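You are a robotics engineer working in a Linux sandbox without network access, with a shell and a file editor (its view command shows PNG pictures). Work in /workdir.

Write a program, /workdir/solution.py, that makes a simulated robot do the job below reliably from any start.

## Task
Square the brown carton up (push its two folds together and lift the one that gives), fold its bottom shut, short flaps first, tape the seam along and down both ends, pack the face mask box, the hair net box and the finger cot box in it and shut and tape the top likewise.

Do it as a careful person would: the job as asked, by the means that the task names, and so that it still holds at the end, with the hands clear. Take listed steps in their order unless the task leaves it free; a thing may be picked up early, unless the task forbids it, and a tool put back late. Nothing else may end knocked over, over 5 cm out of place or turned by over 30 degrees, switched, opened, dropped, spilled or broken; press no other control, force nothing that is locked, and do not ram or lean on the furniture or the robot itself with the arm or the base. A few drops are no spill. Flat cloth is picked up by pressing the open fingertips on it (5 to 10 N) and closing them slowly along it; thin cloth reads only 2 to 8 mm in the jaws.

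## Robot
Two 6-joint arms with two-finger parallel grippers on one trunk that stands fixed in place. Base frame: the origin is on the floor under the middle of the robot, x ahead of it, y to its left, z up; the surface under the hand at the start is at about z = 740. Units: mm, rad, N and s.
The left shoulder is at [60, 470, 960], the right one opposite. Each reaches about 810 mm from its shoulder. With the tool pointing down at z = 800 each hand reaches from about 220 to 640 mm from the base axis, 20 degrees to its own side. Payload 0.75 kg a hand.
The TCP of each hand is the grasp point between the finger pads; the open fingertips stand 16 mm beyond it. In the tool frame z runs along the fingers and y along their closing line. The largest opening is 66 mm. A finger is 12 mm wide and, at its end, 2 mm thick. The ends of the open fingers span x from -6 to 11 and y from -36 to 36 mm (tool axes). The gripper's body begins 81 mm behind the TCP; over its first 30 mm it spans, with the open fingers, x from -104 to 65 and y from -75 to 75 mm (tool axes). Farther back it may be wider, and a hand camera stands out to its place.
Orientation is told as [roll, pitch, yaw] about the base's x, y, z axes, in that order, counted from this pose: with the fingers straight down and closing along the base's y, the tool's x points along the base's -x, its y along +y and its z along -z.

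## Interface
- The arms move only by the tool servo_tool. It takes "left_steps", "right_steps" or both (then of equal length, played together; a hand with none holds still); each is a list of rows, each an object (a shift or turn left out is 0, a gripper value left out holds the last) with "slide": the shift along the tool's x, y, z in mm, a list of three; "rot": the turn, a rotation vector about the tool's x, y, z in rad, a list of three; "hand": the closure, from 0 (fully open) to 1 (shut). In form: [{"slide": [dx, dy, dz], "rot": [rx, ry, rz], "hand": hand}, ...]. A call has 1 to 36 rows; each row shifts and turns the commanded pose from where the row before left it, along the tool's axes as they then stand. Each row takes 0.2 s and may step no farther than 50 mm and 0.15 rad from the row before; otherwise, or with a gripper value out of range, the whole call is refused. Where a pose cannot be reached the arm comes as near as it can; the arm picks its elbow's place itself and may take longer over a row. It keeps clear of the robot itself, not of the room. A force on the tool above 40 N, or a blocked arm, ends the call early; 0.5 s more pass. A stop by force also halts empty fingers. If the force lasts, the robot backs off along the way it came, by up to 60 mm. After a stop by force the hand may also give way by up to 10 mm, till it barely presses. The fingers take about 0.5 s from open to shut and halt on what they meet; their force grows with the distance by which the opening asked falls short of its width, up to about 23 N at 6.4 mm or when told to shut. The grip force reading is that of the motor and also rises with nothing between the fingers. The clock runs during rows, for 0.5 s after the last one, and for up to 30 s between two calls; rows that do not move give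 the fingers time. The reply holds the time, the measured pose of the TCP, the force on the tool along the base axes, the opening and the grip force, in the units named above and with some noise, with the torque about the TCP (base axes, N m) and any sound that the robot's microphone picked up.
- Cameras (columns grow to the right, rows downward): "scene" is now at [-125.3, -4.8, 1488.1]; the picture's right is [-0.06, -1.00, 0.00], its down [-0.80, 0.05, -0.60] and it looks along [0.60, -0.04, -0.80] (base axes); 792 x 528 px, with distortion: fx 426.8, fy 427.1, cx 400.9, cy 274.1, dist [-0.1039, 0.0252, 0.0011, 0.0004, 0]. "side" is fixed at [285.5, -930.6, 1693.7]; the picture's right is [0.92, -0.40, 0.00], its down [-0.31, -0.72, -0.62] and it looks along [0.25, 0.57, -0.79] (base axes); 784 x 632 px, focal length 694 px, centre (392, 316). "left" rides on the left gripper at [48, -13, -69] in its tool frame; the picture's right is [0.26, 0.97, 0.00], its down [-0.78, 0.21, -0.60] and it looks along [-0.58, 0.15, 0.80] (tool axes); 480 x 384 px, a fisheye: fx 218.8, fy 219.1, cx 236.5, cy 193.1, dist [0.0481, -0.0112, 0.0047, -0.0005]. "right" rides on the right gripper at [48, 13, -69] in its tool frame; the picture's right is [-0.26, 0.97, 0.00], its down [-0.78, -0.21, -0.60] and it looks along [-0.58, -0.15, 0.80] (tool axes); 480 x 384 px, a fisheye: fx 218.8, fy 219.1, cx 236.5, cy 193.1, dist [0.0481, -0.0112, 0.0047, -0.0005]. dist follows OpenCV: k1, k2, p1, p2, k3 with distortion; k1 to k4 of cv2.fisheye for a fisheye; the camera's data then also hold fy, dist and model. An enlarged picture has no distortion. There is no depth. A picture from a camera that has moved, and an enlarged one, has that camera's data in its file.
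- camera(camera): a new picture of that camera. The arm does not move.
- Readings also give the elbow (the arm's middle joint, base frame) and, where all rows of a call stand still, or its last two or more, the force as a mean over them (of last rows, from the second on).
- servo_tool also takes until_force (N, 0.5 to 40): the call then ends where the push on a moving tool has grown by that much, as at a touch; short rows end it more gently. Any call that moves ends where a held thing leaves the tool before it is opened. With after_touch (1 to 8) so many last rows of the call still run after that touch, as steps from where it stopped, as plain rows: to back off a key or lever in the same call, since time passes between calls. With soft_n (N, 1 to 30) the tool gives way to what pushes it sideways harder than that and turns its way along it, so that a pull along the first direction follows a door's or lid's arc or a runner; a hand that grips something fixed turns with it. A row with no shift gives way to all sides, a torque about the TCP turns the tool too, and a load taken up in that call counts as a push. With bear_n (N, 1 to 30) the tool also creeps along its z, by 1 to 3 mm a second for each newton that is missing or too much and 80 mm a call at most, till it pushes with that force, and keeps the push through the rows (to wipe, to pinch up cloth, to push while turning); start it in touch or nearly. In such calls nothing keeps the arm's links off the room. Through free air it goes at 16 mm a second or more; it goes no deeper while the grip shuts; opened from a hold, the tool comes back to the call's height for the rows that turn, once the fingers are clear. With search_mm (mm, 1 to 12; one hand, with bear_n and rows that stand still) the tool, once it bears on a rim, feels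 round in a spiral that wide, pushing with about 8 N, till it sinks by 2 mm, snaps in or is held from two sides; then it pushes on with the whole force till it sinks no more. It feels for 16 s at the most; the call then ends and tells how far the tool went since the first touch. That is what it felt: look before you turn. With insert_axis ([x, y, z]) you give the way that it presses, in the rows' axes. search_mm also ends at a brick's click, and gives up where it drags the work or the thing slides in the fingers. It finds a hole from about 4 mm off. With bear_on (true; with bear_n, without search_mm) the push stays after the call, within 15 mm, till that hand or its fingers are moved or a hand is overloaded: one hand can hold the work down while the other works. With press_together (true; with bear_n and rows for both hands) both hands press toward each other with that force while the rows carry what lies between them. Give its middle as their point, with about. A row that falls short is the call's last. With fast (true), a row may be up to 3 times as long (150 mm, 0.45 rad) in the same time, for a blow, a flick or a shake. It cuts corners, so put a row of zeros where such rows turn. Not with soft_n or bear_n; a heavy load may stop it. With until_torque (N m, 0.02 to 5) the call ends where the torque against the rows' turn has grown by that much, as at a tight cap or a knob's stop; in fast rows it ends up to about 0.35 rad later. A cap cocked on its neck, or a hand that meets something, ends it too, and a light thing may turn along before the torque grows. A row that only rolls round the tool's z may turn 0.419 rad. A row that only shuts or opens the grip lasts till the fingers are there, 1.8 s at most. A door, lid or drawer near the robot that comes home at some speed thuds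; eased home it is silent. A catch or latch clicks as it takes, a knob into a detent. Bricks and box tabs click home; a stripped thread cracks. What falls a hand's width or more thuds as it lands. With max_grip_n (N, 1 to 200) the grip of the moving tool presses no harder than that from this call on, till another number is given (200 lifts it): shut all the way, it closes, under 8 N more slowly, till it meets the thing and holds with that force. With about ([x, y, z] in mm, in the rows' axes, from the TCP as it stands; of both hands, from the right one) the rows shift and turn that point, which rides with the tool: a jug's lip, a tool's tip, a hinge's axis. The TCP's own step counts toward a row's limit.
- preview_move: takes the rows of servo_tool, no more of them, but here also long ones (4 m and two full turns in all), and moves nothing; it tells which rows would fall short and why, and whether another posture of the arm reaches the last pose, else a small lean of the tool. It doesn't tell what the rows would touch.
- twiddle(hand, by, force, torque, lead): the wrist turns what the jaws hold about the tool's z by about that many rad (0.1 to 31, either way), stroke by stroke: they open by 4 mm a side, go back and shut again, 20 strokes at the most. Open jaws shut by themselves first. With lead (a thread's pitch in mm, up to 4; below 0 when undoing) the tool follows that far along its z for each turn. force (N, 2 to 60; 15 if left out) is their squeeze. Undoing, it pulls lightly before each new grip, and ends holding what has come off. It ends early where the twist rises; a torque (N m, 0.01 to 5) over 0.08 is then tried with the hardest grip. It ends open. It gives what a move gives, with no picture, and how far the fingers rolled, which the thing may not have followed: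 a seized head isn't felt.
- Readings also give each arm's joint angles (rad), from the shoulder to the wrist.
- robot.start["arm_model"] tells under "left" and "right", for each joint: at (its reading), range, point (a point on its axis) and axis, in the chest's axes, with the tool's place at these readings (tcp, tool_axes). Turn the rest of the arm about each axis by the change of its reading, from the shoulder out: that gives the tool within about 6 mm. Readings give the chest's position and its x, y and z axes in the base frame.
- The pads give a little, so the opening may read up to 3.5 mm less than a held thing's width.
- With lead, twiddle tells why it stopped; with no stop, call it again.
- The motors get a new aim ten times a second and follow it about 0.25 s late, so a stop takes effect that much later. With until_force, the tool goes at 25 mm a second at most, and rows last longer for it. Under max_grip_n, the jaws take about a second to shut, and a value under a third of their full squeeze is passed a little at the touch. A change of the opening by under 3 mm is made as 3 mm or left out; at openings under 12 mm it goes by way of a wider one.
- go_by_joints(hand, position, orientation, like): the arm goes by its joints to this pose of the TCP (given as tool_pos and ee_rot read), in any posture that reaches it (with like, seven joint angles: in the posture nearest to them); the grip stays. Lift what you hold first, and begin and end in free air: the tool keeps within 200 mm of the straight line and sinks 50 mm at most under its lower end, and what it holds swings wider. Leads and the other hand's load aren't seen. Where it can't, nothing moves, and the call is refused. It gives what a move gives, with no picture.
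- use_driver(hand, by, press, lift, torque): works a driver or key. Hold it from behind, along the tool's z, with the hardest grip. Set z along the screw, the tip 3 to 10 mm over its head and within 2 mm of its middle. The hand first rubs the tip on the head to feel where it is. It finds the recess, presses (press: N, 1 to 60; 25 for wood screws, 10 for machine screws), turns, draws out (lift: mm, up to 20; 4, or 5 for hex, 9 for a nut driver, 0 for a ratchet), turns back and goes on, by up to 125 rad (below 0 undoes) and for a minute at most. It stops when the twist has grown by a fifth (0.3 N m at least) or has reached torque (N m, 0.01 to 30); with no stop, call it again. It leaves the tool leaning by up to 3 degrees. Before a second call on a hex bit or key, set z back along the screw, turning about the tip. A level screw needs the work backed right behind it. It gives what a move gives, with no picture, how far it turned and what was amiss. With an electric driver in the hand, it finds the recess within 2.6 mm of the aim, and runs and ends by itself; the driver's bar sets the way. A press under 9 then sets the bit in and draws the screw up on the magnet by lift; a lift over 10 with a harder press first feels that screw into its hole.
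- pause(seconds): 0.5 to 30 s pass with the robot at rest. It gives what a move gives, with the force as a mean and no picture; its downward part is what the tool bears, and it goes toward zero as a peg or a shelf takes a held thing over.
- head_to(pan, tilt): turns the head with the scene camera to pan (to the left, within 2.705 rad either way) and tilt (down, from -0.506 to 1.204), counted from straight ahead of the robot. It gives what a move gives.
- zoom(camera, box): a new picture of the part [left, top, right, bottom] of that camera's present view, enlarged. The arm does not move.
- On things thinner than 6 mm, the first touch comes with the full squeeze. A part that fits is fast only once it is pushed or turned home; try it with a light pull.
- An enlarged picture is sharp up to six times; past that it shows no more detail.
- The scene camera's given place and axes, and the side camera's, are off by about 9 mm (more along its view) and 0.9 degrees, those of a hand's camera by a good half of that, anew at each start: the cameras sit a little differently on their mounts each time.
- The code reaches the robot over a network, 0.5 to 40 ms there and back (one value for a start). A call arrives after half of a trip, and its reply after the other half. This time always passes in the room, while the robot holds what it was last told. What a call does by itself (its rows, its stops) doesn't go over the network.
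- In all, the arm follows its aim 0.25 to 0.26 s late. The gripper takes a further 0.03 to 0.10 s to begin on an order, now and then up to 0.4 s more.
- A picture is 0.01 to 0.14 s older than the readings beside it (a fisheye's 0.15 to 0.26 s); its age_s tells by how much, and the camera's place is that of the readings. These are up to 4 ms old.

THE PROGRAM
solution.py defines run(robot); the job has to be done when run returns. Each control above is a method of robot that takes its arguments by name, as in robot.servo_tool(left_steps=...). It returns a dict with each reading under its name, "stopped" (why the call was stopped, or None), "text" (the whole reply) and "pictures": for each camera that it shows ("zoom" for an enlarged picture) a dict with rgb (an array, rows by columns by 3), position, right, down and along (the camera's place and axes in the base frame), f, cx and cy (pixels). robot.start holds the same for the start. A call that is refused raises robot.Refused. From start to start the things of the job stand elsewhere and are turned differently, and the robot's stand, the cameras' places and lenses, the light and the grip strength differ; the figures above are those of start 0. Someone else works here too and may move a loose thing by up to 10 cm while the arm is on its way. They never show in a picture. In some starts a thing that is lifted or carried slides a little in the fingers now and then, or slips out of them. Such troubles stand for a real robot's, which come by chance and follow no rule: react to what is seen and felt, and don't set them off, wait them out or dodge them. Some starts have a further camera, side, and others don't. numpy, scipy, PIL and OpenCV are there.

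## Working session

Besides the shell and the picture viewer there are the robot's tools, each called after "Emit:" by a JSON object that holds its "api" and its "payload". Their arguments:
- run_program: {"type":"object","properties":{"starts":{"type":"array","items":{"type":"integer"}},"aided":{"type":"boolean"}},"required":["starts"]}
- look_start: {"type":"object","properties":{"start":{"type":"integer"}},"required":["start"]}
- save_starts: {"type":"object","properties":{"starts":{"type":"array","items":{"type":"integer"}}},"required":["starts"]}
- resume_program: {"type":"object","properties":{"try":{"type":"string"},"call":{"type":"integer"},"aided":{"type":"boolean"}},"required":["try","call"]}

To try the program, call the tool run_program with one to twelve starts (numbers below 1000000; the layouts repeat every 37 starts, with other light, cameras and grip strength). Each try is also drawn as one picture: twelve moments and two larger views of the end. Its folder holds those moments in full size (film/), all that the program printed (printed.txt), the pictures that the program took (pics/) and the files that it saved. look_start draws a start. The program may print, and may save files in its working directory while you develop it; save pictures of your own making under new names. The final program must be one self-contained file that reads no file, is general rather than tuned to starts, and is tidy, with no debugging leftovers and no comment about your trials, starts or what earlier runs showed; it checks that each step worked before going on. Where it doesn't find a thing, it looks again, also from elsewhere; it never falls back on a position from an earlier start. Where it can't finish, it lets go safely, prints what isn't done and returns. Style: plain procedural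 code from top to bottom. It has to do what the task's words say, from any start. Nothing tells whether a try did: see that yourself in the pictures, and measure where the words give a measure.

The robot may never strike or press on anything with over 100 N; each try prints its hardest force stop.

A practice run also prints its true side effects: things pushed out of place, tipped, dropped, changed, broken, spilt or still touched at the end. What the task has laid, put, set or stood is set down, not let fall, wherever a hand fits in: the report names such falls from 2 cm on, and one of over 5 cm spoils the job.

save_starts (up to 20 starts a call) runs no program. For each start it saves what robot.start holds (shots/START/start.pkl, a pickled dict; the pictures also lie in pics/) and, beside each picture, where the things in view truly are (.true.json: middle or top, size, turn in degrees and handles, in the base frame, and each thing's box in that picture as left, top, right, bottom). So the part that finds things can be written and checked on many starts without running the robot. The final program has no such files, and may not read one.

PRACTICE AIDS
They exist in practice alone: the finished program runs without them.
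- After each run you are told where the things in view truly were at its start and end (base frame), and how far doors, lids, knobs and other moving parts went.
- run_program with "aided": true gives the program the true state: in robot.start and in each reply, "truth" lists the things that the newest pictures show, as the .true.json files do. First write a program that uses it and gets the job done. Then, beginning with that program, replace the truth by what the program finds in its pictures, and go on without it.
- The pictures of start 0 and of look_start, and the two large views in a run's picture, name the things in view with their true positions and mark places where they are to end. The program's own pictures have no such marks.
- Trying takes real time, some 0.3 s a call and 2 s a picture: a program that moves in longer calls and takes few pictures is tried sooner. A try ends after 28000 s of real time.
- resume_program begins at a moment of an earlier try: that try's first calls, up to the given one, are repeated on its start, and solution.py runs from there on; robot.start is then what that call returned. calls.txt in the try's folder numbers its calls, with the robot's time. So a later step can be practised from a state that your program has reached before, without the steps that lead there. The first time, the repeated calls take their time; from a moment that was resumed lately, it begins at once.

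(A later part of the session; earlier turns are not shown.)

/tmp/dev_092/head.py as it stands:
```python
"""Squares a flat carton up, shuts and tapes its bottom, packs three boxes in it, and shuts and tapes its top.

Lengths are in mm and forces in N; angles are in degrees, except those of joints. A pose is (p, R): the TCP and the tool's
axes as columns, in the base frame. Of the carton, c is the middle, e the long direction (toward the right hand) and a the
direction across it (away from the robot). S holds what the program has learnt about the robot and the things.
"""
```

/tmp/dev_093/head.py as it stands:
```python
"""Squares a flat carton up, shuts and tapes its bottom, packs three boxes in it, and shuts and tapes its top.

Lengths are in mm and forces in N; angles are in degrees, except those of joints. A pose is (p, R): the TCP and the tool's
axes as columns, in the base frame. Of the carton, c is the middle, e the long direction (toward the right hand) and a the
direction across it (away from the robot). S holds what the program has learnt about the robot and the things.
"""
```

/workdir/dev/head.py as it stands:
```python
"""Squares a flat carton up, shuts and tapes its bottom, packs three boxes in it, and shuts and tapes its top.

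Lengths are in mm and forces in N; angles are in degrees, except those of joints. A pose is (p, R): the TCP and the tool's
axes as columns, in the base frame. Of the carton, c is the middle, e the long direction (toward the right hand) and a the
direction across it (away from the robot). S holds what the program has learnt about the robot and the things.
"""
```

Emit:
{"api": "run_program", "payload": {"starts": [116,121,137,145,128,129,143,111], "aided": true}}

```text
start 116: the program ran to its end; ended at 1599 s after 940 calls; force stops 0; side effects: none; picture: runs/095_start116/film.png
truly, at the start (base frame, mm): face mask box middle [392.0, 54.0, 765.0], turned 93.0 degrees; brown carton inside top [469.0, -238.0, 828.0], turned -108.0 degrees; hair net box middle [480.0, 58.0, 763.0], turned 93.0 degrees; finger cot box middle [566.0, 62.0, 761.0], turned 93.0 degrees; order tray middle [480.0, 58.0, 745.0], turned 93.0 degrees; brown carton front bottom flap middle [422.0, -223.0, 742.0], turned to 0.0 degrees (shut 90.0, open 0.0); brown carton back bottom flap middle [369.0, -384.0, 752.0], turned to 0.0 degrees (shut 90.0, open 0.0); brown carton left bottom flap middle [436.0, -191.0, 749.0], turned to 0.0 degrees (shut 90.0, open 0.0); brown carton right bottom flap middle [362.0, -419.0, 745.0], turned to -0.0 degrees (shut 90.0, open 0.0); brown carton left wall middle [522.0, -218.0, 749.0], turned to 2.0 degrees (shut 90.0, open 0.0); brown carton back wall middle [459.0, -413.0, 752.0], turned to 178.0 degrees (shut 90.0, open 0.0); brown carton right wall middle [448.0, -447.0, 745.0], turned to 2.0 degrees (shut 90.0, open 0.0); brown carton left top flap middle [607.0, -246.0, 749.0], turned to 0.0 degrees (shut 90.0,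 open 0.0); brown carton front top flap middle [600.0, -281.0, 742.0], turned to 0.0 degrees (shut 90.0, open 0.0); brown carton back top flap middle [548.0, -442.0, 752.0], turned to 0.0 degrees (shut 90.0, open 0.0); brown carton right top flap middle [533.0, -475.0, 745.0], turned to -0.0 degrees (shut 90.0, open 0.0)
truly, at the end (base frame, mm): brown carton middle [464.0, -172.0, 792.0], turned -69.0 degrees; face mask box middle [370.0, -153.0, 768.0], turned 111.0 degrees; brown carton inside top [383.0, -203.0, 748.0], turned -69.0 degrees; hair net box middle [371.0, -153.0, 808.0], turned 111.0 degrees; finger cot box middle [410.0, -262.0, 764.0], turned -69.0 degrees; red tape gun middle [435.0, -690.0, 769.0], turned -1.0 degrees; brown carton right top flap middle [411.0, -280.0, 839.0], turned to 89.9 degrees (shut 90.0, open 0.0); brown carton right wall middle [428.0, -320.0, 792.0], turned to 87.7 degrees (shut 90.0, open 0.0); brown carton back top flap middle [345.0, -224.0, 843.0], turned to 90.2 degrees (shut 90.0, open 0.0); brown carton back wall middle [304.0, -240.0, 792.0], turned to 92.3 degrees (shut 90.0, open 0.0); brown carton right bottom flap middle [411.0, -280.0, 745.0], turned to 89.7 degrees (shut 90.0, open 0.0); brown carton front top flap middle [424.0, -187.0, 843.0], turned to 90.2 degrees (shut 90.0, open 0.0)
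truly, parts that move: brown carton front bottom flap turns from 90 (shut) to 0 (open) degrees: 0 at the start, -1.5 to 90.3 on the way, 90 at the end; brown carton back bottom flap turns from 90 (shut) to 0 (open) degrees: 0 at the start, -1.6 to 90.3 on the way, 90 at the end; brown carton left bottom flap turns from 90 (shut) to 0 (open) degrees: 0 at the start, 0 to 97.1 on the way, 89.7 at the end; brown carton right bottom flap turns from 90 (shut) to 0 (open) degrees: -0 at the start, -0 to 111.7 on the way, 89.7 at the end; brown carton left wall turns from 90 (shut) to 0 (open) degrees: 2 at the start, 2 to 115.1 on the way, 87.7 at the end; brown carton back wall turns from 90 (shut) to 0 (open) degrees: 178 at the start, 64.9 to 178 on the way, 92.3 at the end; brown carton right wall turns from 90 (shut) to 0 (open) degrees: 2 at the start, 2 to 115.1 on the way, 87.7 at the end; brown carton left top flap turns from 90 (shut) to 0 (open) degrees: 0 at the start, 0 to 95.3 on the way, 89.9 at the end
Once more, because a move was stopped: stopped in row 12 (right hand): the held thing left the tool; the commanded pose is now the measured one
Once more, because the tape does not stick
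The carton is packed and taped shut.

start 121: the program ran to its end; ended at 1314 s after 781 calls; force stops 0; side effects: none; picture: runs/095_start121/film.png
truly, at the start (base frame, mm): brown carton middle [424.0, -278.0, 742.0], turned -39.0 degrees; face mask box middle [378.0, 15.0, 765.0], turned 95.0 degrees; brown carton inside top [396.0, -313.0, 828.0], turned -39.0 degrees; hair net box middle [465.0, 22.0, 763.0], turned 95.0 degrees; finger cot box middle [551.0, 29.0, 761.0], turned 95.0 degrees; order tray middle [465.0, 22.0, 745.0], turned 95.0 degrees; brown carton left bottom flap middle [340.0, -326.0, 749.0], turned to 0.0 degrees (shut 90.0, open 0.0); brown carton front bottom flap middle [364.0, -351.0, 742.0], turned to 0.0 degrees (shut 90.0, open 0.0); brown carton left wall middle [397.0, -256.0, 749.0], turned to 2.0 degrees (shut 90.0, open 0.0); brown carton left top flap middle [454.0, -187.0, 749.0], turned to 0.0 degrees (shut 90.0, open 0.0); brown carton front top flap middle [483.0, -206.0, 742.0], turned to 0.0 degrees (shut 90.0, open 0.0); brown carton back bottom flap middle [496.0, -459.0, 752.0], turned to 0.0 degrees (shut 90.0, open 0.0); brown carton back wall middle [555.0, -386.0, 752.0], turned to 178.0 degrees (shut 90.0, open 0.0); brown carton back top flap middle [615.0, -314.0, 752.0], turned to 0.0 degrees (shut 90.0, open 0.0); red tape gun middle [448.0, -650.0, 769.0], turned 9.0 degrees
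truly, at the end (base frame, mm): brown carton middle [455.0, -203.0, 792.0], turned -69.0 degrees; face mask box middle [360.0, -184.0, 768.0], turned 111.0 degrees; brown carton inside top [374.0, -233.0, 748.0], turned -69.0 degrees; hair net box middle [357.0, -187.0, 808.0], turned 111.0 degrees; finger cot box middle [397.0, -296.0, 764.0], turned -69.0 degrees; red tape gun middle [436.0, -649.0, 769.0], turned 9.0 degrees; brown carton right top flap middle [401.0, -311.0, 839.0], turned to 89.9 degrees (shut 90.0, open 0.0); brown carton right wall middle [418.0, -350.0, 792.0], turned to 87.7 degrees (shut 90.0, open 0.0); brown carton back top flap middle [335.0, -255.0, 843.0], turned to 90.2 degrees (shut 90.0, open 0.0); brown carton back wall middle [295.0, -271.0, 792.0], turned to 92.3 degrees (shut 90.0, open 0.0); brown carton front top flap middle [414.0, -218.0, 843.0], turned to 90.2 degrees (shut 90.0, open 0.0)
truly, parts that move: brown carton left bottom flap turns from 90 (shut) to 0 (open) degrees: 0 at the start, 0 to 105.1 on the way, 89.7 at the end; brown carton front bottom flap turns from 90 (shut) to 0 (open) degrees: 0 at the start, -1.3 to 90.3 on the way, 90 at the end; brown carton left wall turns from 90 (shut) to 0 (open) degrees: 2 at the start, 2 to 115.3 on the way, 87.7 at the end; brown carton left top flap turns from 90 (shut) to 0 (open) degrees: 0 at the start, 0 to 94.7 on the way, 89.9 at the end; brown carton front top flap turns from 90 (shut) to 0 (open) degrees: 0 at the start, -0.5 to 90.3 on the way, 90.2 at the end; brown carton back bottom flap turns from 90 (shut) to 0 (open) degrees: 0 at the start, -1.5 to 90.3 on the way, 90 at the end; brown carton back wall turns from 90 (shut) to 0 (open) degrees: 178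 at the start, 64.7 to 178 on the way, 92.3 at the end; brown carton back top flap turns from 90 (shut) to 0 (open) degrees: 0 at the start, -0.5 to 90.3 on the way, 90.2 at the end
Once more, because a move was stopped: stopped in row 7 (left hand): the held thing left the tool; the commanded pose is now the measured one
The carton is packed and taped shut.

start 137: the program ran to its end; ended at 1224 s after 738 calls; force stops 0; side effects: none; picture: runs/095_start137/film.png
truly, at the start (base frame, mm): brown carton middle [410.0, -136.0, 742.0], turned -72.0 degrees; face mask box middle [426.0, 102.0, 765.0], turned 94.0 degrees; brown carton inside top [367.0, -150.0, 828.0], turned -72.0 degrees; hair net box middle [513.0, 108.0, 763.0], turned 94.0 degrees; finger cot box middle [599.0, 115.0, 761.0], turned 94.0 degrees; brown carton back wall middle [461.0, -298.0, 752.0], turned to 178.0 degrees (shut 90.0, open 0.0); brown carton back bottom flap middle [371.0, -327.0, 752.0], turned to 0.0 degrees (shut 90.0, open 0.0); brown carton front bottom flap middle [320.0, -165.0, 742.0], turned to 0.0 degrees (shut 90.0, open 0.0); brown carton left wall middle [399.0, -103.0, 749.0], turned to 2.0 degrees (shut 90.0, open 0.0); brown carton left bottom flap middle [313.0, -130.0, 749.0], turned to 0.0 degrees (shut 90.0, open 0.0); brown carton back top flap middle [550.0, -270.0, 752.0], turned to 0.0 degrees (shut 90.0, open 0.0); brown carton front top flap middle [499.0, -108.0, 742.0], turned to 0.0 degrees (shut 90.0, open 0.0); brown carton left top flap middle [485.0, -76.0, 749.0], turned to 0.0 degrees (shut 90.0, open 0.0); order tray middle [513.0, 108.0, 745.0], turned 94.0 degrees; red tape gun middle [395.0, -500.0, 769.0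], turned -11.0 degrees
truly, at the end (base frame, mm): brown carton middle [457.0, -164.0, 792.0], turned -69.0 degrees; face mask box middle [361.0, -149.0, 768.0], turned 111.0 degrees; brown carton inside top [376.0, -195.0, 748.0], turned -69.0 degrees; hair net box middle [361.0, -148.0, 808.0], turned 111.0 degrees; finger cot box middle [401.0, -253.0, 764.0], turned -68.0 degrees; red tape gun middle [384.0, -493.0, 769.0], turned -12.0 degrees; brown carton right top flap middle [404.0, -272.0, 839.0], turned to 89.9 degrees (shut 90.0, open 0.0); brown carton right wall middle [421.0, -312.0, 792.0], turned to 87.7 degrees (shut 90.0, open 0.0); brown carton back top flap middle [338.0, -216.0, 843.0], turned to 90.2 degrees (shut 90.0, open 0.0); brown carton back wall middle [297.0, -232.0, 792.0], turned to 92.3 degrees (shut 90.0, open 0.0)
truly, parts that move: brown carton back wall turns from 90 (shut) to 0 (open) degrees: 178 at the start, 63.5 to 178 on the way, 92.3 at the end; brown carton back bottom flap turns from 90 (shut) to 0 (open) degrees: 0 at the start, -1.9 to 90.3 on the way, 90 at the end; brown carton front bottom flap turns from 90 (shut) to 0 (open) degrees: 0 at the start, -1.5 to 90.3 on the way, 90 at the end; brown carton left wall turns from 90 (shut) to 0 (open) degrees: 2 at the start, 2 to 116.5 on the way, 87.7 at the end; brown carton left bottom flap turns from 90 (shut) to 0 (open) degrees: 0 at the start, 0 to 98.7 on the way, 89.7 at the end; brown carton back top flap turns from 90 (shut) to 0 (open) degrees: 0 at the start, -0.4 to 90.3 on the way, 90.2 at the end; brown carton front top flap turns from 90 (shut) to 0 (open) degrees: 0 at the start, -1.7 to 90.3 on the way, 90.2 at the end; brown carton left top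 flap turns from 90 (shut) to 0 (open) degrees: 0 at the start, 0 to 94.3 on the way, 89.9 at the end
The carton is packed and taped shut.

start 145: the program ran to its end; ended at 1218 s after 742 calls; force stops 0; side effects: none; picture: runs/095_start145/film.png
truly, at the start (base frame, mm): brown carton middle [376.0, -173.0, 742.0], turned -91.0 degrees; face mask box middle [592.0, 65.0, 765.0], turned -86.0 degrees; brown carton inside top [331.0, -172.0, 828.0], turned -91.0 degrees; hair net box middle [504.0, 59.0, 763.0], turned -86.0 degrees; finger cot box middle [419.0, 54.0, 761.0], turned -86.0 degrees; order tray middle [504.0, 59.0, 745.0], turned -86.0 degrees; brown carton left wall middle [377.0, -138.0, 749.0], turned to 2.0 degrees (shut 90.0, open 0.0); brown carton left bottom flap middle [287.0, -136.0, 749.0], turned to 0.0 degrees (shut 90.0, open 0.0); brown carton left top flap middle [467.0, -140.0, 749.0], turned to 0.0 degrees (shut 90.0, open 0.0); brown carton back bottom flap middle [278.0, -341.0, 752.0], turned to 0.0 degrees (shut 90.0, open 0.0); brown carton back wall middle [371.0, -343.0, 752.0], turned to 178.0 degrees (shut 90.0, open 0.0); brown carton front bottom flap middle [282.0, -171.0, 742.0], turned to 0.0 degrees (shut 90.0, open 0.0); brown carton right bottom flap middle [281.0, -376.0, 745.0], turned to -0.0 degrees (shut 90.0, open 0.0); brown carton right wall middle [371.0, -378.0, 745.0], turned to 2.0 degrees (shut 90.0, open 0.0); brown carton front top flap middle [470.0, -176.0, 742.0], turned to 0.0 degrees (shut 90.0, open 0.0); brown carton back top flap middle [465.0, -346.0, 752.0], turned to 0.0 degrees (shut 90.0, open 0.0)
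truly, at the end (base frame, mm): brown carton middle [459.0, -178.0, 792.0], turned -69.0 degrees; face mask box middle [365.0, -162.0, 768.0], turned -70.0 degrees; brown carton inside top [378.0, -208.0, 748.0], turned -69.0 degrees; hair net box middle [364.0, -159.0, 808.0], turned -70.0 degrees; finger cot box middle [402.0, -269.0, 764.0], turned 111.0 degrees; red tape gun middle [384.0, -560.0, 769.0], turned -22.0 degrees; brown carton right top flap middle [406.0, -286.0, 839.0], turned to 89.9 degrees (shut 90.0, open 0.0); brown carton right wall middle [422.0, -325.0, 792.0], turned to 87.7 degrees (shut 90.0, open 0.0); brown carton back top flap middle [340.0, -230.0, 843.0], turned to 90.2 degrees (shut 90.0, open 0.0); brown carton back wall middle [299.0, -245.0, 792.0], turned to 92.3 degrees (shut 90.0, open 0.0); brown carton right bottom flap middle [406.0, -286.0, 745.0], turned to 89.7 degrees (shut 90.0, open 0.0); brown carton front top flap middle [419.0, -193.0, 843.0], turned to 90.2 degrees (shut 90.0, open 0.0)
truly, parts that move: brown carton left wall turns from 90 (shut) to 0 (open) degrees: 2 at the start, 2 to 116.2 on the way, 87.7 at the end; brown carton left bottom flap turns from 90 (shut) to 0 (open) degrees: 0 at the start, 0 to 99.6 on the way, 89.7 at the end; brown carton left top flap turns from 90 (shut) to 0 (open) degrees: 0 at the start, 0 to 95.4 on the way, 89.9 at the end; brown carton back bottom flap turns from 90 (shut) to 0 (open) degrees: 0 at the start, -1.6 to 90.3 on the way, 90 at the end; brown carton back wall turns from 90 (shut) to 0 (open) degrees: 178 at the start, 63.8 to 178 on the way, 92.3 at the end; brown carton front bottom flap turns from 90 (shut) to 0 (open) degrees: 0 at the start, -1.5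 to 90.3 on the way, 90 at the end; brown carton right bottom flap turns from 90 (shut) to 0 (open) degrees: -0 at the start, -0 to 115.2 on the way, 89.7 at the end; brown carton right wall turns from 90 (shut) to 0 (open) degrees: 2 at the start, 2 to 116.2 on the way, 87.7 at the end
The carton is packed and taped shut.

start 128: the program ran to its end; ended at 1228 s after 747 calls; force stops 0; side effects: none; picture: runs/095_start128/film.png
truly, at the start (base frame, mm): brown carton middle [389.0, -265.0, 742.0], turned -75.0 degrees; face mask box middle [463.0, -45.0, 765.0], turned -177.0 degrees; brown carton inside top [346.0, -277.0, 828.0], turned -75.0 degrees; hair net box middle [458.0, 43.0, 763.0], turned -177.0 degrees; finger cot box middle [453.0, 129.0, 761.0], turned -177.0 degrees; brown carton back bottom flap middle [343.0, -454.0, 752.0], turned to 0.0 degrees (shut 90.0, open 0.0); brown carton back wall middle [434.0, -429.0, 752.0], turned to 178.0 degrees (shut 90.0, open 0.0); brown carton front bottom flap middle [298.0, -290.0, 742.0], turned to 0.0 degrees (shut 90.0, open 0.0); brown carton left bottom flap middle [293.0, -255.0, 749.0], turned to 0.0 degrees (shut 90.0, open 0.0); brown carton left wall middle [379.0, -231.0, 749.0], turned to 2.0 degrees (shut 90.0, open 0.0); brown carton back top flap middle [524.0, -404.0, 752.0], turned to 0.0 degrees (shut 90.0, open 0.0); brown carton front top flap middle [479.0, -240.0, 742.0], turned to 0.0 degrees (shut 90.0, open 0.0); brown carton left top flap middle [466.0, -207.0, 749.0], turned to 0.0 degrees (shut 90.0, open 0.0); red tape gun middle [418.0, -667.0, 769.0], turned 20.0 degrees
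truly, at the end (base frame, mm): brown carton middle [419.0, -179.0, 792.0], turned -74.0 degrees; face mask box middle [328.0, -152.0, 768.0], turned 105.0 degrees; brown carton inside top [335.0, -203.0, 748.0], turned -74.0 degrees; hair net box middle [325.0, -154.0, 808.0], turned 106.0 degrees; finger cot box middle [354.0, -265.0, 764.0], turned -74.0 degrees; red tape gun middle [400.0, -671.0, 769.0], turned 19.0 degrees; brown carton right top flap middle [356.0, -282.0, 839.0], turned to 89.9 degrees (shut 90.0, open 0.0); brown carton right wall middle [369.0, -323.0, 792.0], turned to 87.7 degrees (shut 90.0, open 0.0); brown carton back top flap middle [295.0, -221.0, 843.0], turned to 90.1 degrees (shut 90.0, open 0.0); brown carton front top flap middle [377.0, -191.0, 843.0], turned to 90.2 degrees (shut 90.0, open 0.0); brown carton back wall middle [253.0, -232.0, 792.0], turned to 92.3 degrees (shut 90.0, open 0.0)
truly, parts that move: brown carton back bottom flap turns from 90 (shut) to 0 (open) degrees: 0 at the start, -2.2 to 90.3 on the way, 90 at the end; brown carton back wall turns from 90 (shut) to 0 (open) degrees: 178 at the start, 63.2 to 178 on the way, 92.3 at the end; brown carton front bottom flap turns from 90 (shut) to 0 (open) degrees: 0 at the start, -1.2 to 90.3 on the way, 90 at the end; brown carton left bottom flap turns from 90 (shut) to 0 (open) degrees: 0 at the start, 0 to 95.1 on the way, 89.7 at the end; brown carton left wall turns from 90 (shut) to 0 (open) degrees: 2 at the start, 2 to 116.8 on the way, 87.7 at the end; brown carton back top flap turns from 90 (shut) to 0 (open) degrees: 0 at the start, -1 to 90.3 on the way, 90.1 at the end; brown carton front top flap turns from 90 (shut) to 0 (open) degrees: 0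 at the start, -1.6 to 90.3 on the way, 90.2 at the end; brown carton left top flap turns from 90 (shut) to 0 (open) degrees: 0 at the start, -0.3 to 90.3 on the way, 89.9 at the end
Once more, because the carton does not open
The carton is packed and taped shut.

start 129: the program ran to its end; ended at 1262 s after 773 calls; force stops 0; side effects: none; picture: runs/095_start129/film.png
truly, at the start (base frame, mm): brown carton middle [408.0, -122.0, 742.0], turned -78.0 degrees; face mask box middle [378.0, 185.0, 765.0], turned 84.0 degrees; brown carton inside top [364.0, -132.0, 828.0], turned -78.0 degrees; hair net box middle [465.0, 177.0, 763.0], turned 84.0 degrees; finger cot box middle [551.0, 168.0, 761.0], turned 84.0 degrees; brown carton left bottom flap middle [313.0, -107.0, 749.0], turned to 0.0 degrees (shut 90.0, open 0.0); brown carton front bottom flap middle [316.0, -142.0, 742.0], turned to 0.0 degrees (shut 90.0, open 0.0); brown carton left wall middle [401.0, -88.0, 749.0], turned to 2.0 degrees (shut 90.0, open 0.0); order tray middle [465.0, 177.0, 745.0], turned 84.0 degrees; brown carton back bottom flap middle [352.0, -308.0, 752.0], turned to 0.0 degrees (shut 90.0, open 0.0); brown carton back wall middle [443.0, -289.0, 752.0], turned to 178.0 degrees (shut 90.0, open 0.0); brown carton left top flap middle [489.0, -69.0, 749.0], turned to 0.0 degrees (shut 90.0, open 0.0); brown carton front top flap middle [500.0, -103.0, 742.0], turned to 0.0 degrees (shut 90.0, open 0.0); brown carton right bottom flap middle [363.0, -342.0, 745.0], turned to -0.0 degrees (shut 90.0, open 0.0); brown carton back top flap middle [535.0, -269.0, 752.0], turned to 0.0 degrees (shut 90.0, open 0.0); brown carton right top flap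 middle [539.0, -304.0, 745.0], turned to -0.0 degrees (shut 90.0, open 0.0)
truly, at the end (base frame, mm): brown carton middle [459.0, -149.0, 792.0], turned -68.0 degrees; face mask box middle [361.0, -137.0, 768.0], turned 112.0 degrees; brown carton inside top [378.0, -182.0, 748.0], turned -68.0 degrees; hair net box middle [362.0, -135.0, 808.0], turned 112.0 degrees; finger cot box middle [399.0, -237.0, 764.0], turned -68.0 degrees; red tape gun middle [434.0, -478.0, 769.0], turned 6.0 degrees; brown carton right top flap middle [408.0, -258.0, 839.0], turned to 89.9 degrees (shut 90.0, open 0.0); brown carton right wall middle [425.0, -298.0, 792.0], turned to 87.7 degrees (shut 90.0, open 0.0); brown carton back top flap middle [340.0, -204.0, 843.0], turned to 90.2 degrees (shut 90.0, open 0.0); brown carton back wall middle [300.0, -221.0, 792.0], turned to 92.3 degrees (shut 90.0, open 0.0); brown carton right bottom flap middle [408.0, -258.0, 745.0], turned to 89.7 degrees (shut 90.0, open 0.0)
truly, parts that move: brown carton left bottom flap turns from 90 (shut) to 0 (open) degrees: 0 at the start, 0 to 99.5 on the way, 89.7 at the end; brown carton front bottom flap turns from 90 (shut) to 0 (open) degrees: 0 at the start, -1.5 to 90.3 on the way, 90 at the end; brown carton left wall turns from 90 (shut) to 0 (open) degrees: 2 at the start, 2 to 115.6 on the way, 87.7 at the end; brown carton back bottom flap turns from 90 (shut) to 0 (open) degrees: 0 at the start, -1.2 to 90.3 on the way, 90 at the end; brown carton back wall turns from 90 (shut) to 0 (open) degrees: 178 at the start, 64.4 to 178 on the way, 92.3 at the end; brown carton left top flap turns from 90 (shut) to 0 (open) degrees: 0 at the start, 0 to 96 on the way, 89.9 at the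 end; brown carton front top flap turns from 90 (shut) to 0 (open) degrees: 0 at the start, -1.6 to 90.3 on the way, 90.2 at the end; brown carton right bottom flap turns from 90 (shut) to 0 (open) degrees: -0 at the start, -0 to 114.1 on the way, 89.7 at the end
Once more, because a move was stopped: stopped in row 6 (right hand): the held thing left the tool; the commanded pose is now the measured one
The carton is packed and taped shut.

start 143: the program ran to its end; ended at 1225 s after 755 calls; force stops 0; side effects: none; picture: runs/095_start143/film.png
truly, at the start (base frame, mm): brown carton middle [336.0, -182.0, 742.0], turned -100.0 degrees; face mask box middle [532.0, 84.0, 765.0], turned -98.0 degrees; brown carton inside top [292.0, -174.0, 828.0], turned -100.0 degrees; hair net box middle [445.0, 96.0, 763.0], turned -98.0 degrees; finger cot box middle [360.0, 108.0, 761.0], turned -98.0 degrees; order tray middle [445.0, 96.0, 745.0], turned -98.0 degrees; brown carton left wall middle [342.0, -148.0, 749.0], turned to 2.0 degrees (shut 90.0, open 0.0); brown carton left top flap middle [431.0, -164.0, 749.0], turned to 0.0 degrees (shut 90.0, open 0.0); brown carton front top flap middle [428.0, -199.0, 742.0], turned to 0.0 degrees (shut 90.0, open 0.0); brown carton back wall middle [305.0, -349.0, 752.0], turned to 178.0 degrees (shut 90.0, open 0.0); brown carton left bottom flap middle [254.0, -131.0, 749.0], turned to 0.0 degrees (shut 90.0, open 0.0); brown carton front bottom flap middle [244.0, -165.0, 742.0], turned to 0.0 degrees (shut 90.0, open 0.0); brown carton back top flap middle [397.0, -366.0, 752.0], turned to 0.0 degrees (shut 90.0, open 0.0); brown carton back bottom flap middle [213.0, -332.0, 752.0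], turned to 0.0 degrees (shut 90.0, open 0.0); red tape gun middle [350.0, -552.0, 769.0], turned -6.0 degrees
truly, at the end (base frame, mm): brown carton middle [465.0, -184.0, 792.0], turned -70.0 degrees; face mask box middle [369.0, -167.0, 768.0], turned -71.0 degrees; brown carton inside top [384.0, -214.0, 748.0], turned -70.0 degrees; hair net box middle [370.0, -164.0, 808.0], turned -70.0 degrees; finger cot box middle [407.0, -273.0, 764.0], turned 110.0 degrees; red tape gun middle [343.0, -547.0, 769.0], turned -6.0 degrees; brown carton right top flap middle [411.0, -291.0, 839.0], turned to 89.9 degrees (shut 90.0, open 0.0); brown carton right wall middle [427.0, -331.0, 792.0], turned to 87.7 degrees (shut 90.0, open 0.0); brown carton back top flap middle [345.0, -235.0, 843.0], turned to 90.2 degrees (shut 90.0, open 0.0); brown carton back wall middle [305.0, -250.0, 792.0], turned to 92.3 degrees (shut 90.0, open 0.0); brown carton front top flap middle [425.0, -199.0, 843.0], turned to 90.2 degrees (shut 90.0, open 0.0)
truly, parts that move: brown carton left wall turns from 90 (shut) to 0 (open) degrees: 2 at the start, 2 to 113.5 on the way, 87.7 at the end; brown carton left top flap turns from 90 (shut) to 0 (open) degrees: 0 at the start, 0 to 95 on the way, 89.9 at the end; brown carton front top flap turns from 90 (shut) to 0 (open) degrees: 0 at the start, -1.5 to 90.3 on the way, 90.2 at the end; brown carton back wall turns from 90 (shut) to 0 (open) degrees: 178 at the start, 66.5 to 178 on the way, 92.3 at the end; brown carton left bottom flap turns from 90 (shut) to 0 (open) degrees: 0 at the start, 0 to 97.5 on the way, 89.7 at the end; brown carton front bottom flap turns from 90 (shut) to 0 (open) degrees: 0 at the start, -1.5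 to 90.3 on the way, 90 at the end; brown carton back top flap turns from 90 (shut) to 0 (open) degrees: 0 at the start, -0.8 to 90.3 on the way, 90.2 at the end; brown carton back bottom flap turns from 90 (shut) to 0 (open) degrees: 0 at the start, -1.5 to 90.3 on the way, 90 at the end
The carton is packed and taped shut.

start 111: the program ran to its end; ended at 1187 s after 744 calls; force stops 0; side effects: none; picture: runs/095_start111/film.png
truly, at the start (base frame, mm): brown carton middle [403.0, -85.0, 742.0], turned -90.0 degrees; face mask box middle [514.0, 204.0, 765.0], turned -106.0 degrees; brown carton inside top [358.0, -85.0, 828.0], turned -90.0 degrees; hair net box middle [429.0, 228.0, 763.0], turned -106.0 degrees; finger cot box middle [346.0, 251.0, 761.0], turned -106.0 degrees; brown carton front bottom flap middle [309.0, -85.0, 742.0], turned to 0.0 degrees (shut 90.0, open 0.0); brown carton left bottom flap middle [313.0, -50.0, 749.0], turned to 0.0 degrees (shut 90.0, open 0.0); brown carton back bottom flap middle [309.0, -255.0, 752.0], turned to 0.0 degrees (shut 90.0, open 0.0); brown carton left wall middle [403.0, -50.0, 749.0], turned to 2.0 degrees (shut 90.0, open 0.0); brown carton back wall middle [403.0, -255.0, 752.0], turned to 178.0 degrees (shut 90.0, open 0.0); brown carton left top flap middle [493.0, -50.0, 749.0], turned to 0.0 degrees (shut 90.0, open 0.0); brown carton front top flap middle [497.0, -85.0, 742.0], turned to 0.0 degrees (shut 90.0, open 0.0); order tray middle [429.0, 228.0, 745.0], turned -106.0 degrees; brown carton back top flap middle [497.0, -255.0, 752.0], turned to 0.0 degrees (shut 90.0, open 0.0)
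truly, at the end (base frame, mm): brown carton middle [454.0, -160.0, 792.0], turned -69.0 degrees; face mask box middle [355.0, -144.0, 768.0], turned -69.0 degrees; brown carton inside top [373.0, -191.0, 748.0], turned -69.0 degrees; hair net box middle [356.0, -144.0, 808.0], turned -69.0 degrees; finger cot box middle [394.0, -250.0, 764.0], turned 111.0 degrees; red tape gun middle [412.0, -501.0, 769.0], turned 0.0 degrees; brown carton right top flap middle [401.0, -268.0, 839.0], turned to 90.0 degrees (shut 90.0, open 0.0); brown carton right wall middle [418.0, -308.0, 792.0], turned to 87.7 degrees (shut 90.0, open 0.0); brown carton back top flap middle [335.0, -213.0, 843.0], turned to 90.2 degrees (shut 90.0, open 0.0); brown carton back wall middle [294.0, -229.0, 792.0], turned to 92.3 degrees (shut 90.0, open 0.0)
truly, parts that move: brown carton front bottom flap turns from 90 (shut) to 0 (open) degrees: 0 at the start, -1.5 to 90.3 on the way, 90 at the end; brown carton left bottom flap turns from 90 (shut) to 0 (open) degrees: 0 at the start, 0 to 100 on the way, 89.7 at the end; brown carton back bottom flap turns from 90 (shut) to 0 (open) degrees: 0 at the start, -1.5 to 90.3 on the way, 90 at the end; brown carton left wall turns from 90 (shut) to 0 (open) degrees: 2 at the start, 2 to 115.7 on the way, 87.7 at the end; brown carton back wall turns from 90 (shut) to 0 (open) degrees: 178 at the start, 64.3 to 178 on the way, 92.3 at the end; brown carton left top flap turns from 90 (shut) to 0 (open) degrees: 0 at the start, 0 to 94.9 on the way, 89.9 at the end; brown carton front top flap turns from 90 (shut) to 0 (open) degrees: 0 at the start, -0.9 to 90.3 on the way, 90.2 at the end; brown carton back top flap turns from 90 (shut) to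 0 (open) degrees: 0 at the start, -0.8 to 90.3 on the way, 90.2 at the end
Once more, because a move was stopped: stopped in row 8 (right hand): the held thing left the tool; the commanded pose is now the measured one
The carton is packed and taped shut.
```

```bash
cd /workdir && cp -r dev /tmp/dev_095; python3 tools/moved.py 095 | tr ';' '\n' | grep -E 'start|box|tray' | cut -c1-100; for s in 116 121 128 129 111; do echo == $s; grep -E 'AGAIN|MARK' runs/095_start$s/notes.txt | cut -c1-70 | tr '\n' '|'; echo; done
```

```text
095_start111 brown carton r@194(s2) [-11  53  84] d999
095_start121 brown carton r@144(s0) [-137  -85    0] d999
095_start128 face mask box@89(s0) [23  5  0] d143
 hair net box@89(s0) [15  4  0] d194
 finger cot box@89(s0) [8 3 0] d263
 order tray@101(s0) [15  4  0] d274
 face mask box@163(s1) [ 2 12  0] d190
 hair net box@163(s1) [ 3 12  0] d236 9
095_start129 brown carton r@191(s2) [-1 32 84] d999 1
095_start137 brown carton r@98(s0) [-120   21    0] d999
095_start143 brown carton r@80(s0) [115  27   0] d999
== 116
0 MARK 0|147 MARK 1|185 MARK 2|211 MARK 3|284 MARK 4|364 AGAIN a move was stopped: stopped in row 12 (right hand): the held|473 AGAIN the tape does not stick|588 MARK 5|611 MARK 6|663 MARK 7|711 MARK 8|756 MARK 9|840 MARK 10|934 MARK 11|
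== 121
0 MARK 0|167 MARK 1|204 MARK 2|231 MARK 3|307 MARK 4|401 MARK 5|426 MARK 6|453 AGAIN a move was stopped: stopped in row 7 (left hand): the held t|511 MARK 7|558 MARK 8|608 MARK 9|686 MARK 10|775 MARK 11|
== 128
0 MARK 0|147 MARK 1|166 AGAIN the carton does not open|222 MARK 2|248 MARK 3|323 MARK 4|410 MARK 5|438 MARK 6|477 MARK 7|522 MARK 8|569 MARK 9|647 MARK 10|739 MARK 11|
== 129
0 MARK 0|147 MARK 1|184 MARK 2|212 MARK 3|288 MARK 4|383 MARK 5|408 MARK 6|465 MARK 7|515 MARK 8|570 MARK 9|651 MARK 10|662 AGAIN a move was stopped: stopped in row 6 (right hand): the held |767 MARK 11|
== 111
0 MARK 0|150 MARK 1|187 MARK 2|213 MARK 3|282 MARK 4|297 AGAIN a move was stopped: stopped in row 8 (right hand): the held |392 MARK 5|420 MARK 6|472 MARK 7|523 MARK 8|572 MARK 9|648 MARK 10|738 MARK 11|
```

```bash
cd /workdir; ls; cat tools/final.py
```

```text
__pycache__
dev
mk.sh
pics
runs
shots
solution.py
start0
tools
view
"""Builds the tidy file from the dev parts: final.py [OUT]"""
import ast,sys,re,subprocess
DEBUG={'note','gnote','bnote','say','seen_note','cal_note','plan_note','gun_note','tape_note','held_note','log_reply','resume','fail_note'}
src=open('/workdir/dev/head.py').read()+''.join(open('/workdir/dev/%s.py'%f).read() for f in 'base v f cal s1 s2 s3 s4 t1'.split())
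src=src[:src.index('\n\ndebug_run = run')].replace('        if skipped(k): continue\n','').replace(" + ' %s %s' % (ways[h][-1].round(2), q)",'')
lines=src.split('\n')
for n in sorted((n for n in ast.walk(ast.parse(src)) if isinstance(n,ast.Expr) and isinstance(n.value,ast.Call) and getattr(n.value.func,'id','') in DEBUG),key=lambda n:(-n.lineno,-n.col_offset)):
    assert n.lineno==n.end_lineno
    l=lines[n.lineno-1]; l=l[:n.col_offset].rstrip('; ')+l[n.end_col_offset:]
    if l.strip(): lines[n.lineno-1]=l
    else: del lines[n.lineno-1]
src='\n'.join(lines)
src=re.sub(r'\n+(# -----)',r'\n\n\n\1',src)
out=sys.argv[1] if len(sys.argv)>1 else '/workdir/solution.py'
open(out,'w').write(src); compile(src,out,'exec')
print(out,src.count('\n'),'lines, longest',max(map(len,src.split('\n'))))
tree=ast.parse(src); import builtins
defined={n.name for n in ast.walk(tree) if isinstance(n,(ast.FunctionDef,ast.ClassDef))}; stored={n.id for n in ast.walk(tree) if isinstance(n,ast.Name) and isinstance(n.ctx,ast.Store)}|{n.arg for n in ast.walk(tree) if isinstance(n,ast.arg)}|{n.name for n in ast.walk(tree) if isinstance(n,ast.ExceptHandler)}|{(n.asname or n.name) for n in ast.walk(tree) if isinstance(n,ast.alias)}
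used={n.id for n in ast.walk(tree) if isinstance(n,ast.Name) and isinstance(n.ctx,ast.Load)}
print('undefined',used-defined-stored-set(dir(builtins)),'unused',(defined|stored)-used-{'run','_',None})
for f in ast.walk(tree):
    if isinstance(f,ast.FunctionDef):
        st={n.id for n in ast.walk(f) if isinstance(n,ast.Name) and isinstance(n.ctx,ast.Store)}|{a.arg for a in f.args.args}; ld={n.id for n in ast.walk(f) if isinstance(n,ast.Name) and isinstance(n.ctx,ast.Load)}
        if st-ld-{'_'}: print(f.name,'unused',st-ld-{'_'})
```

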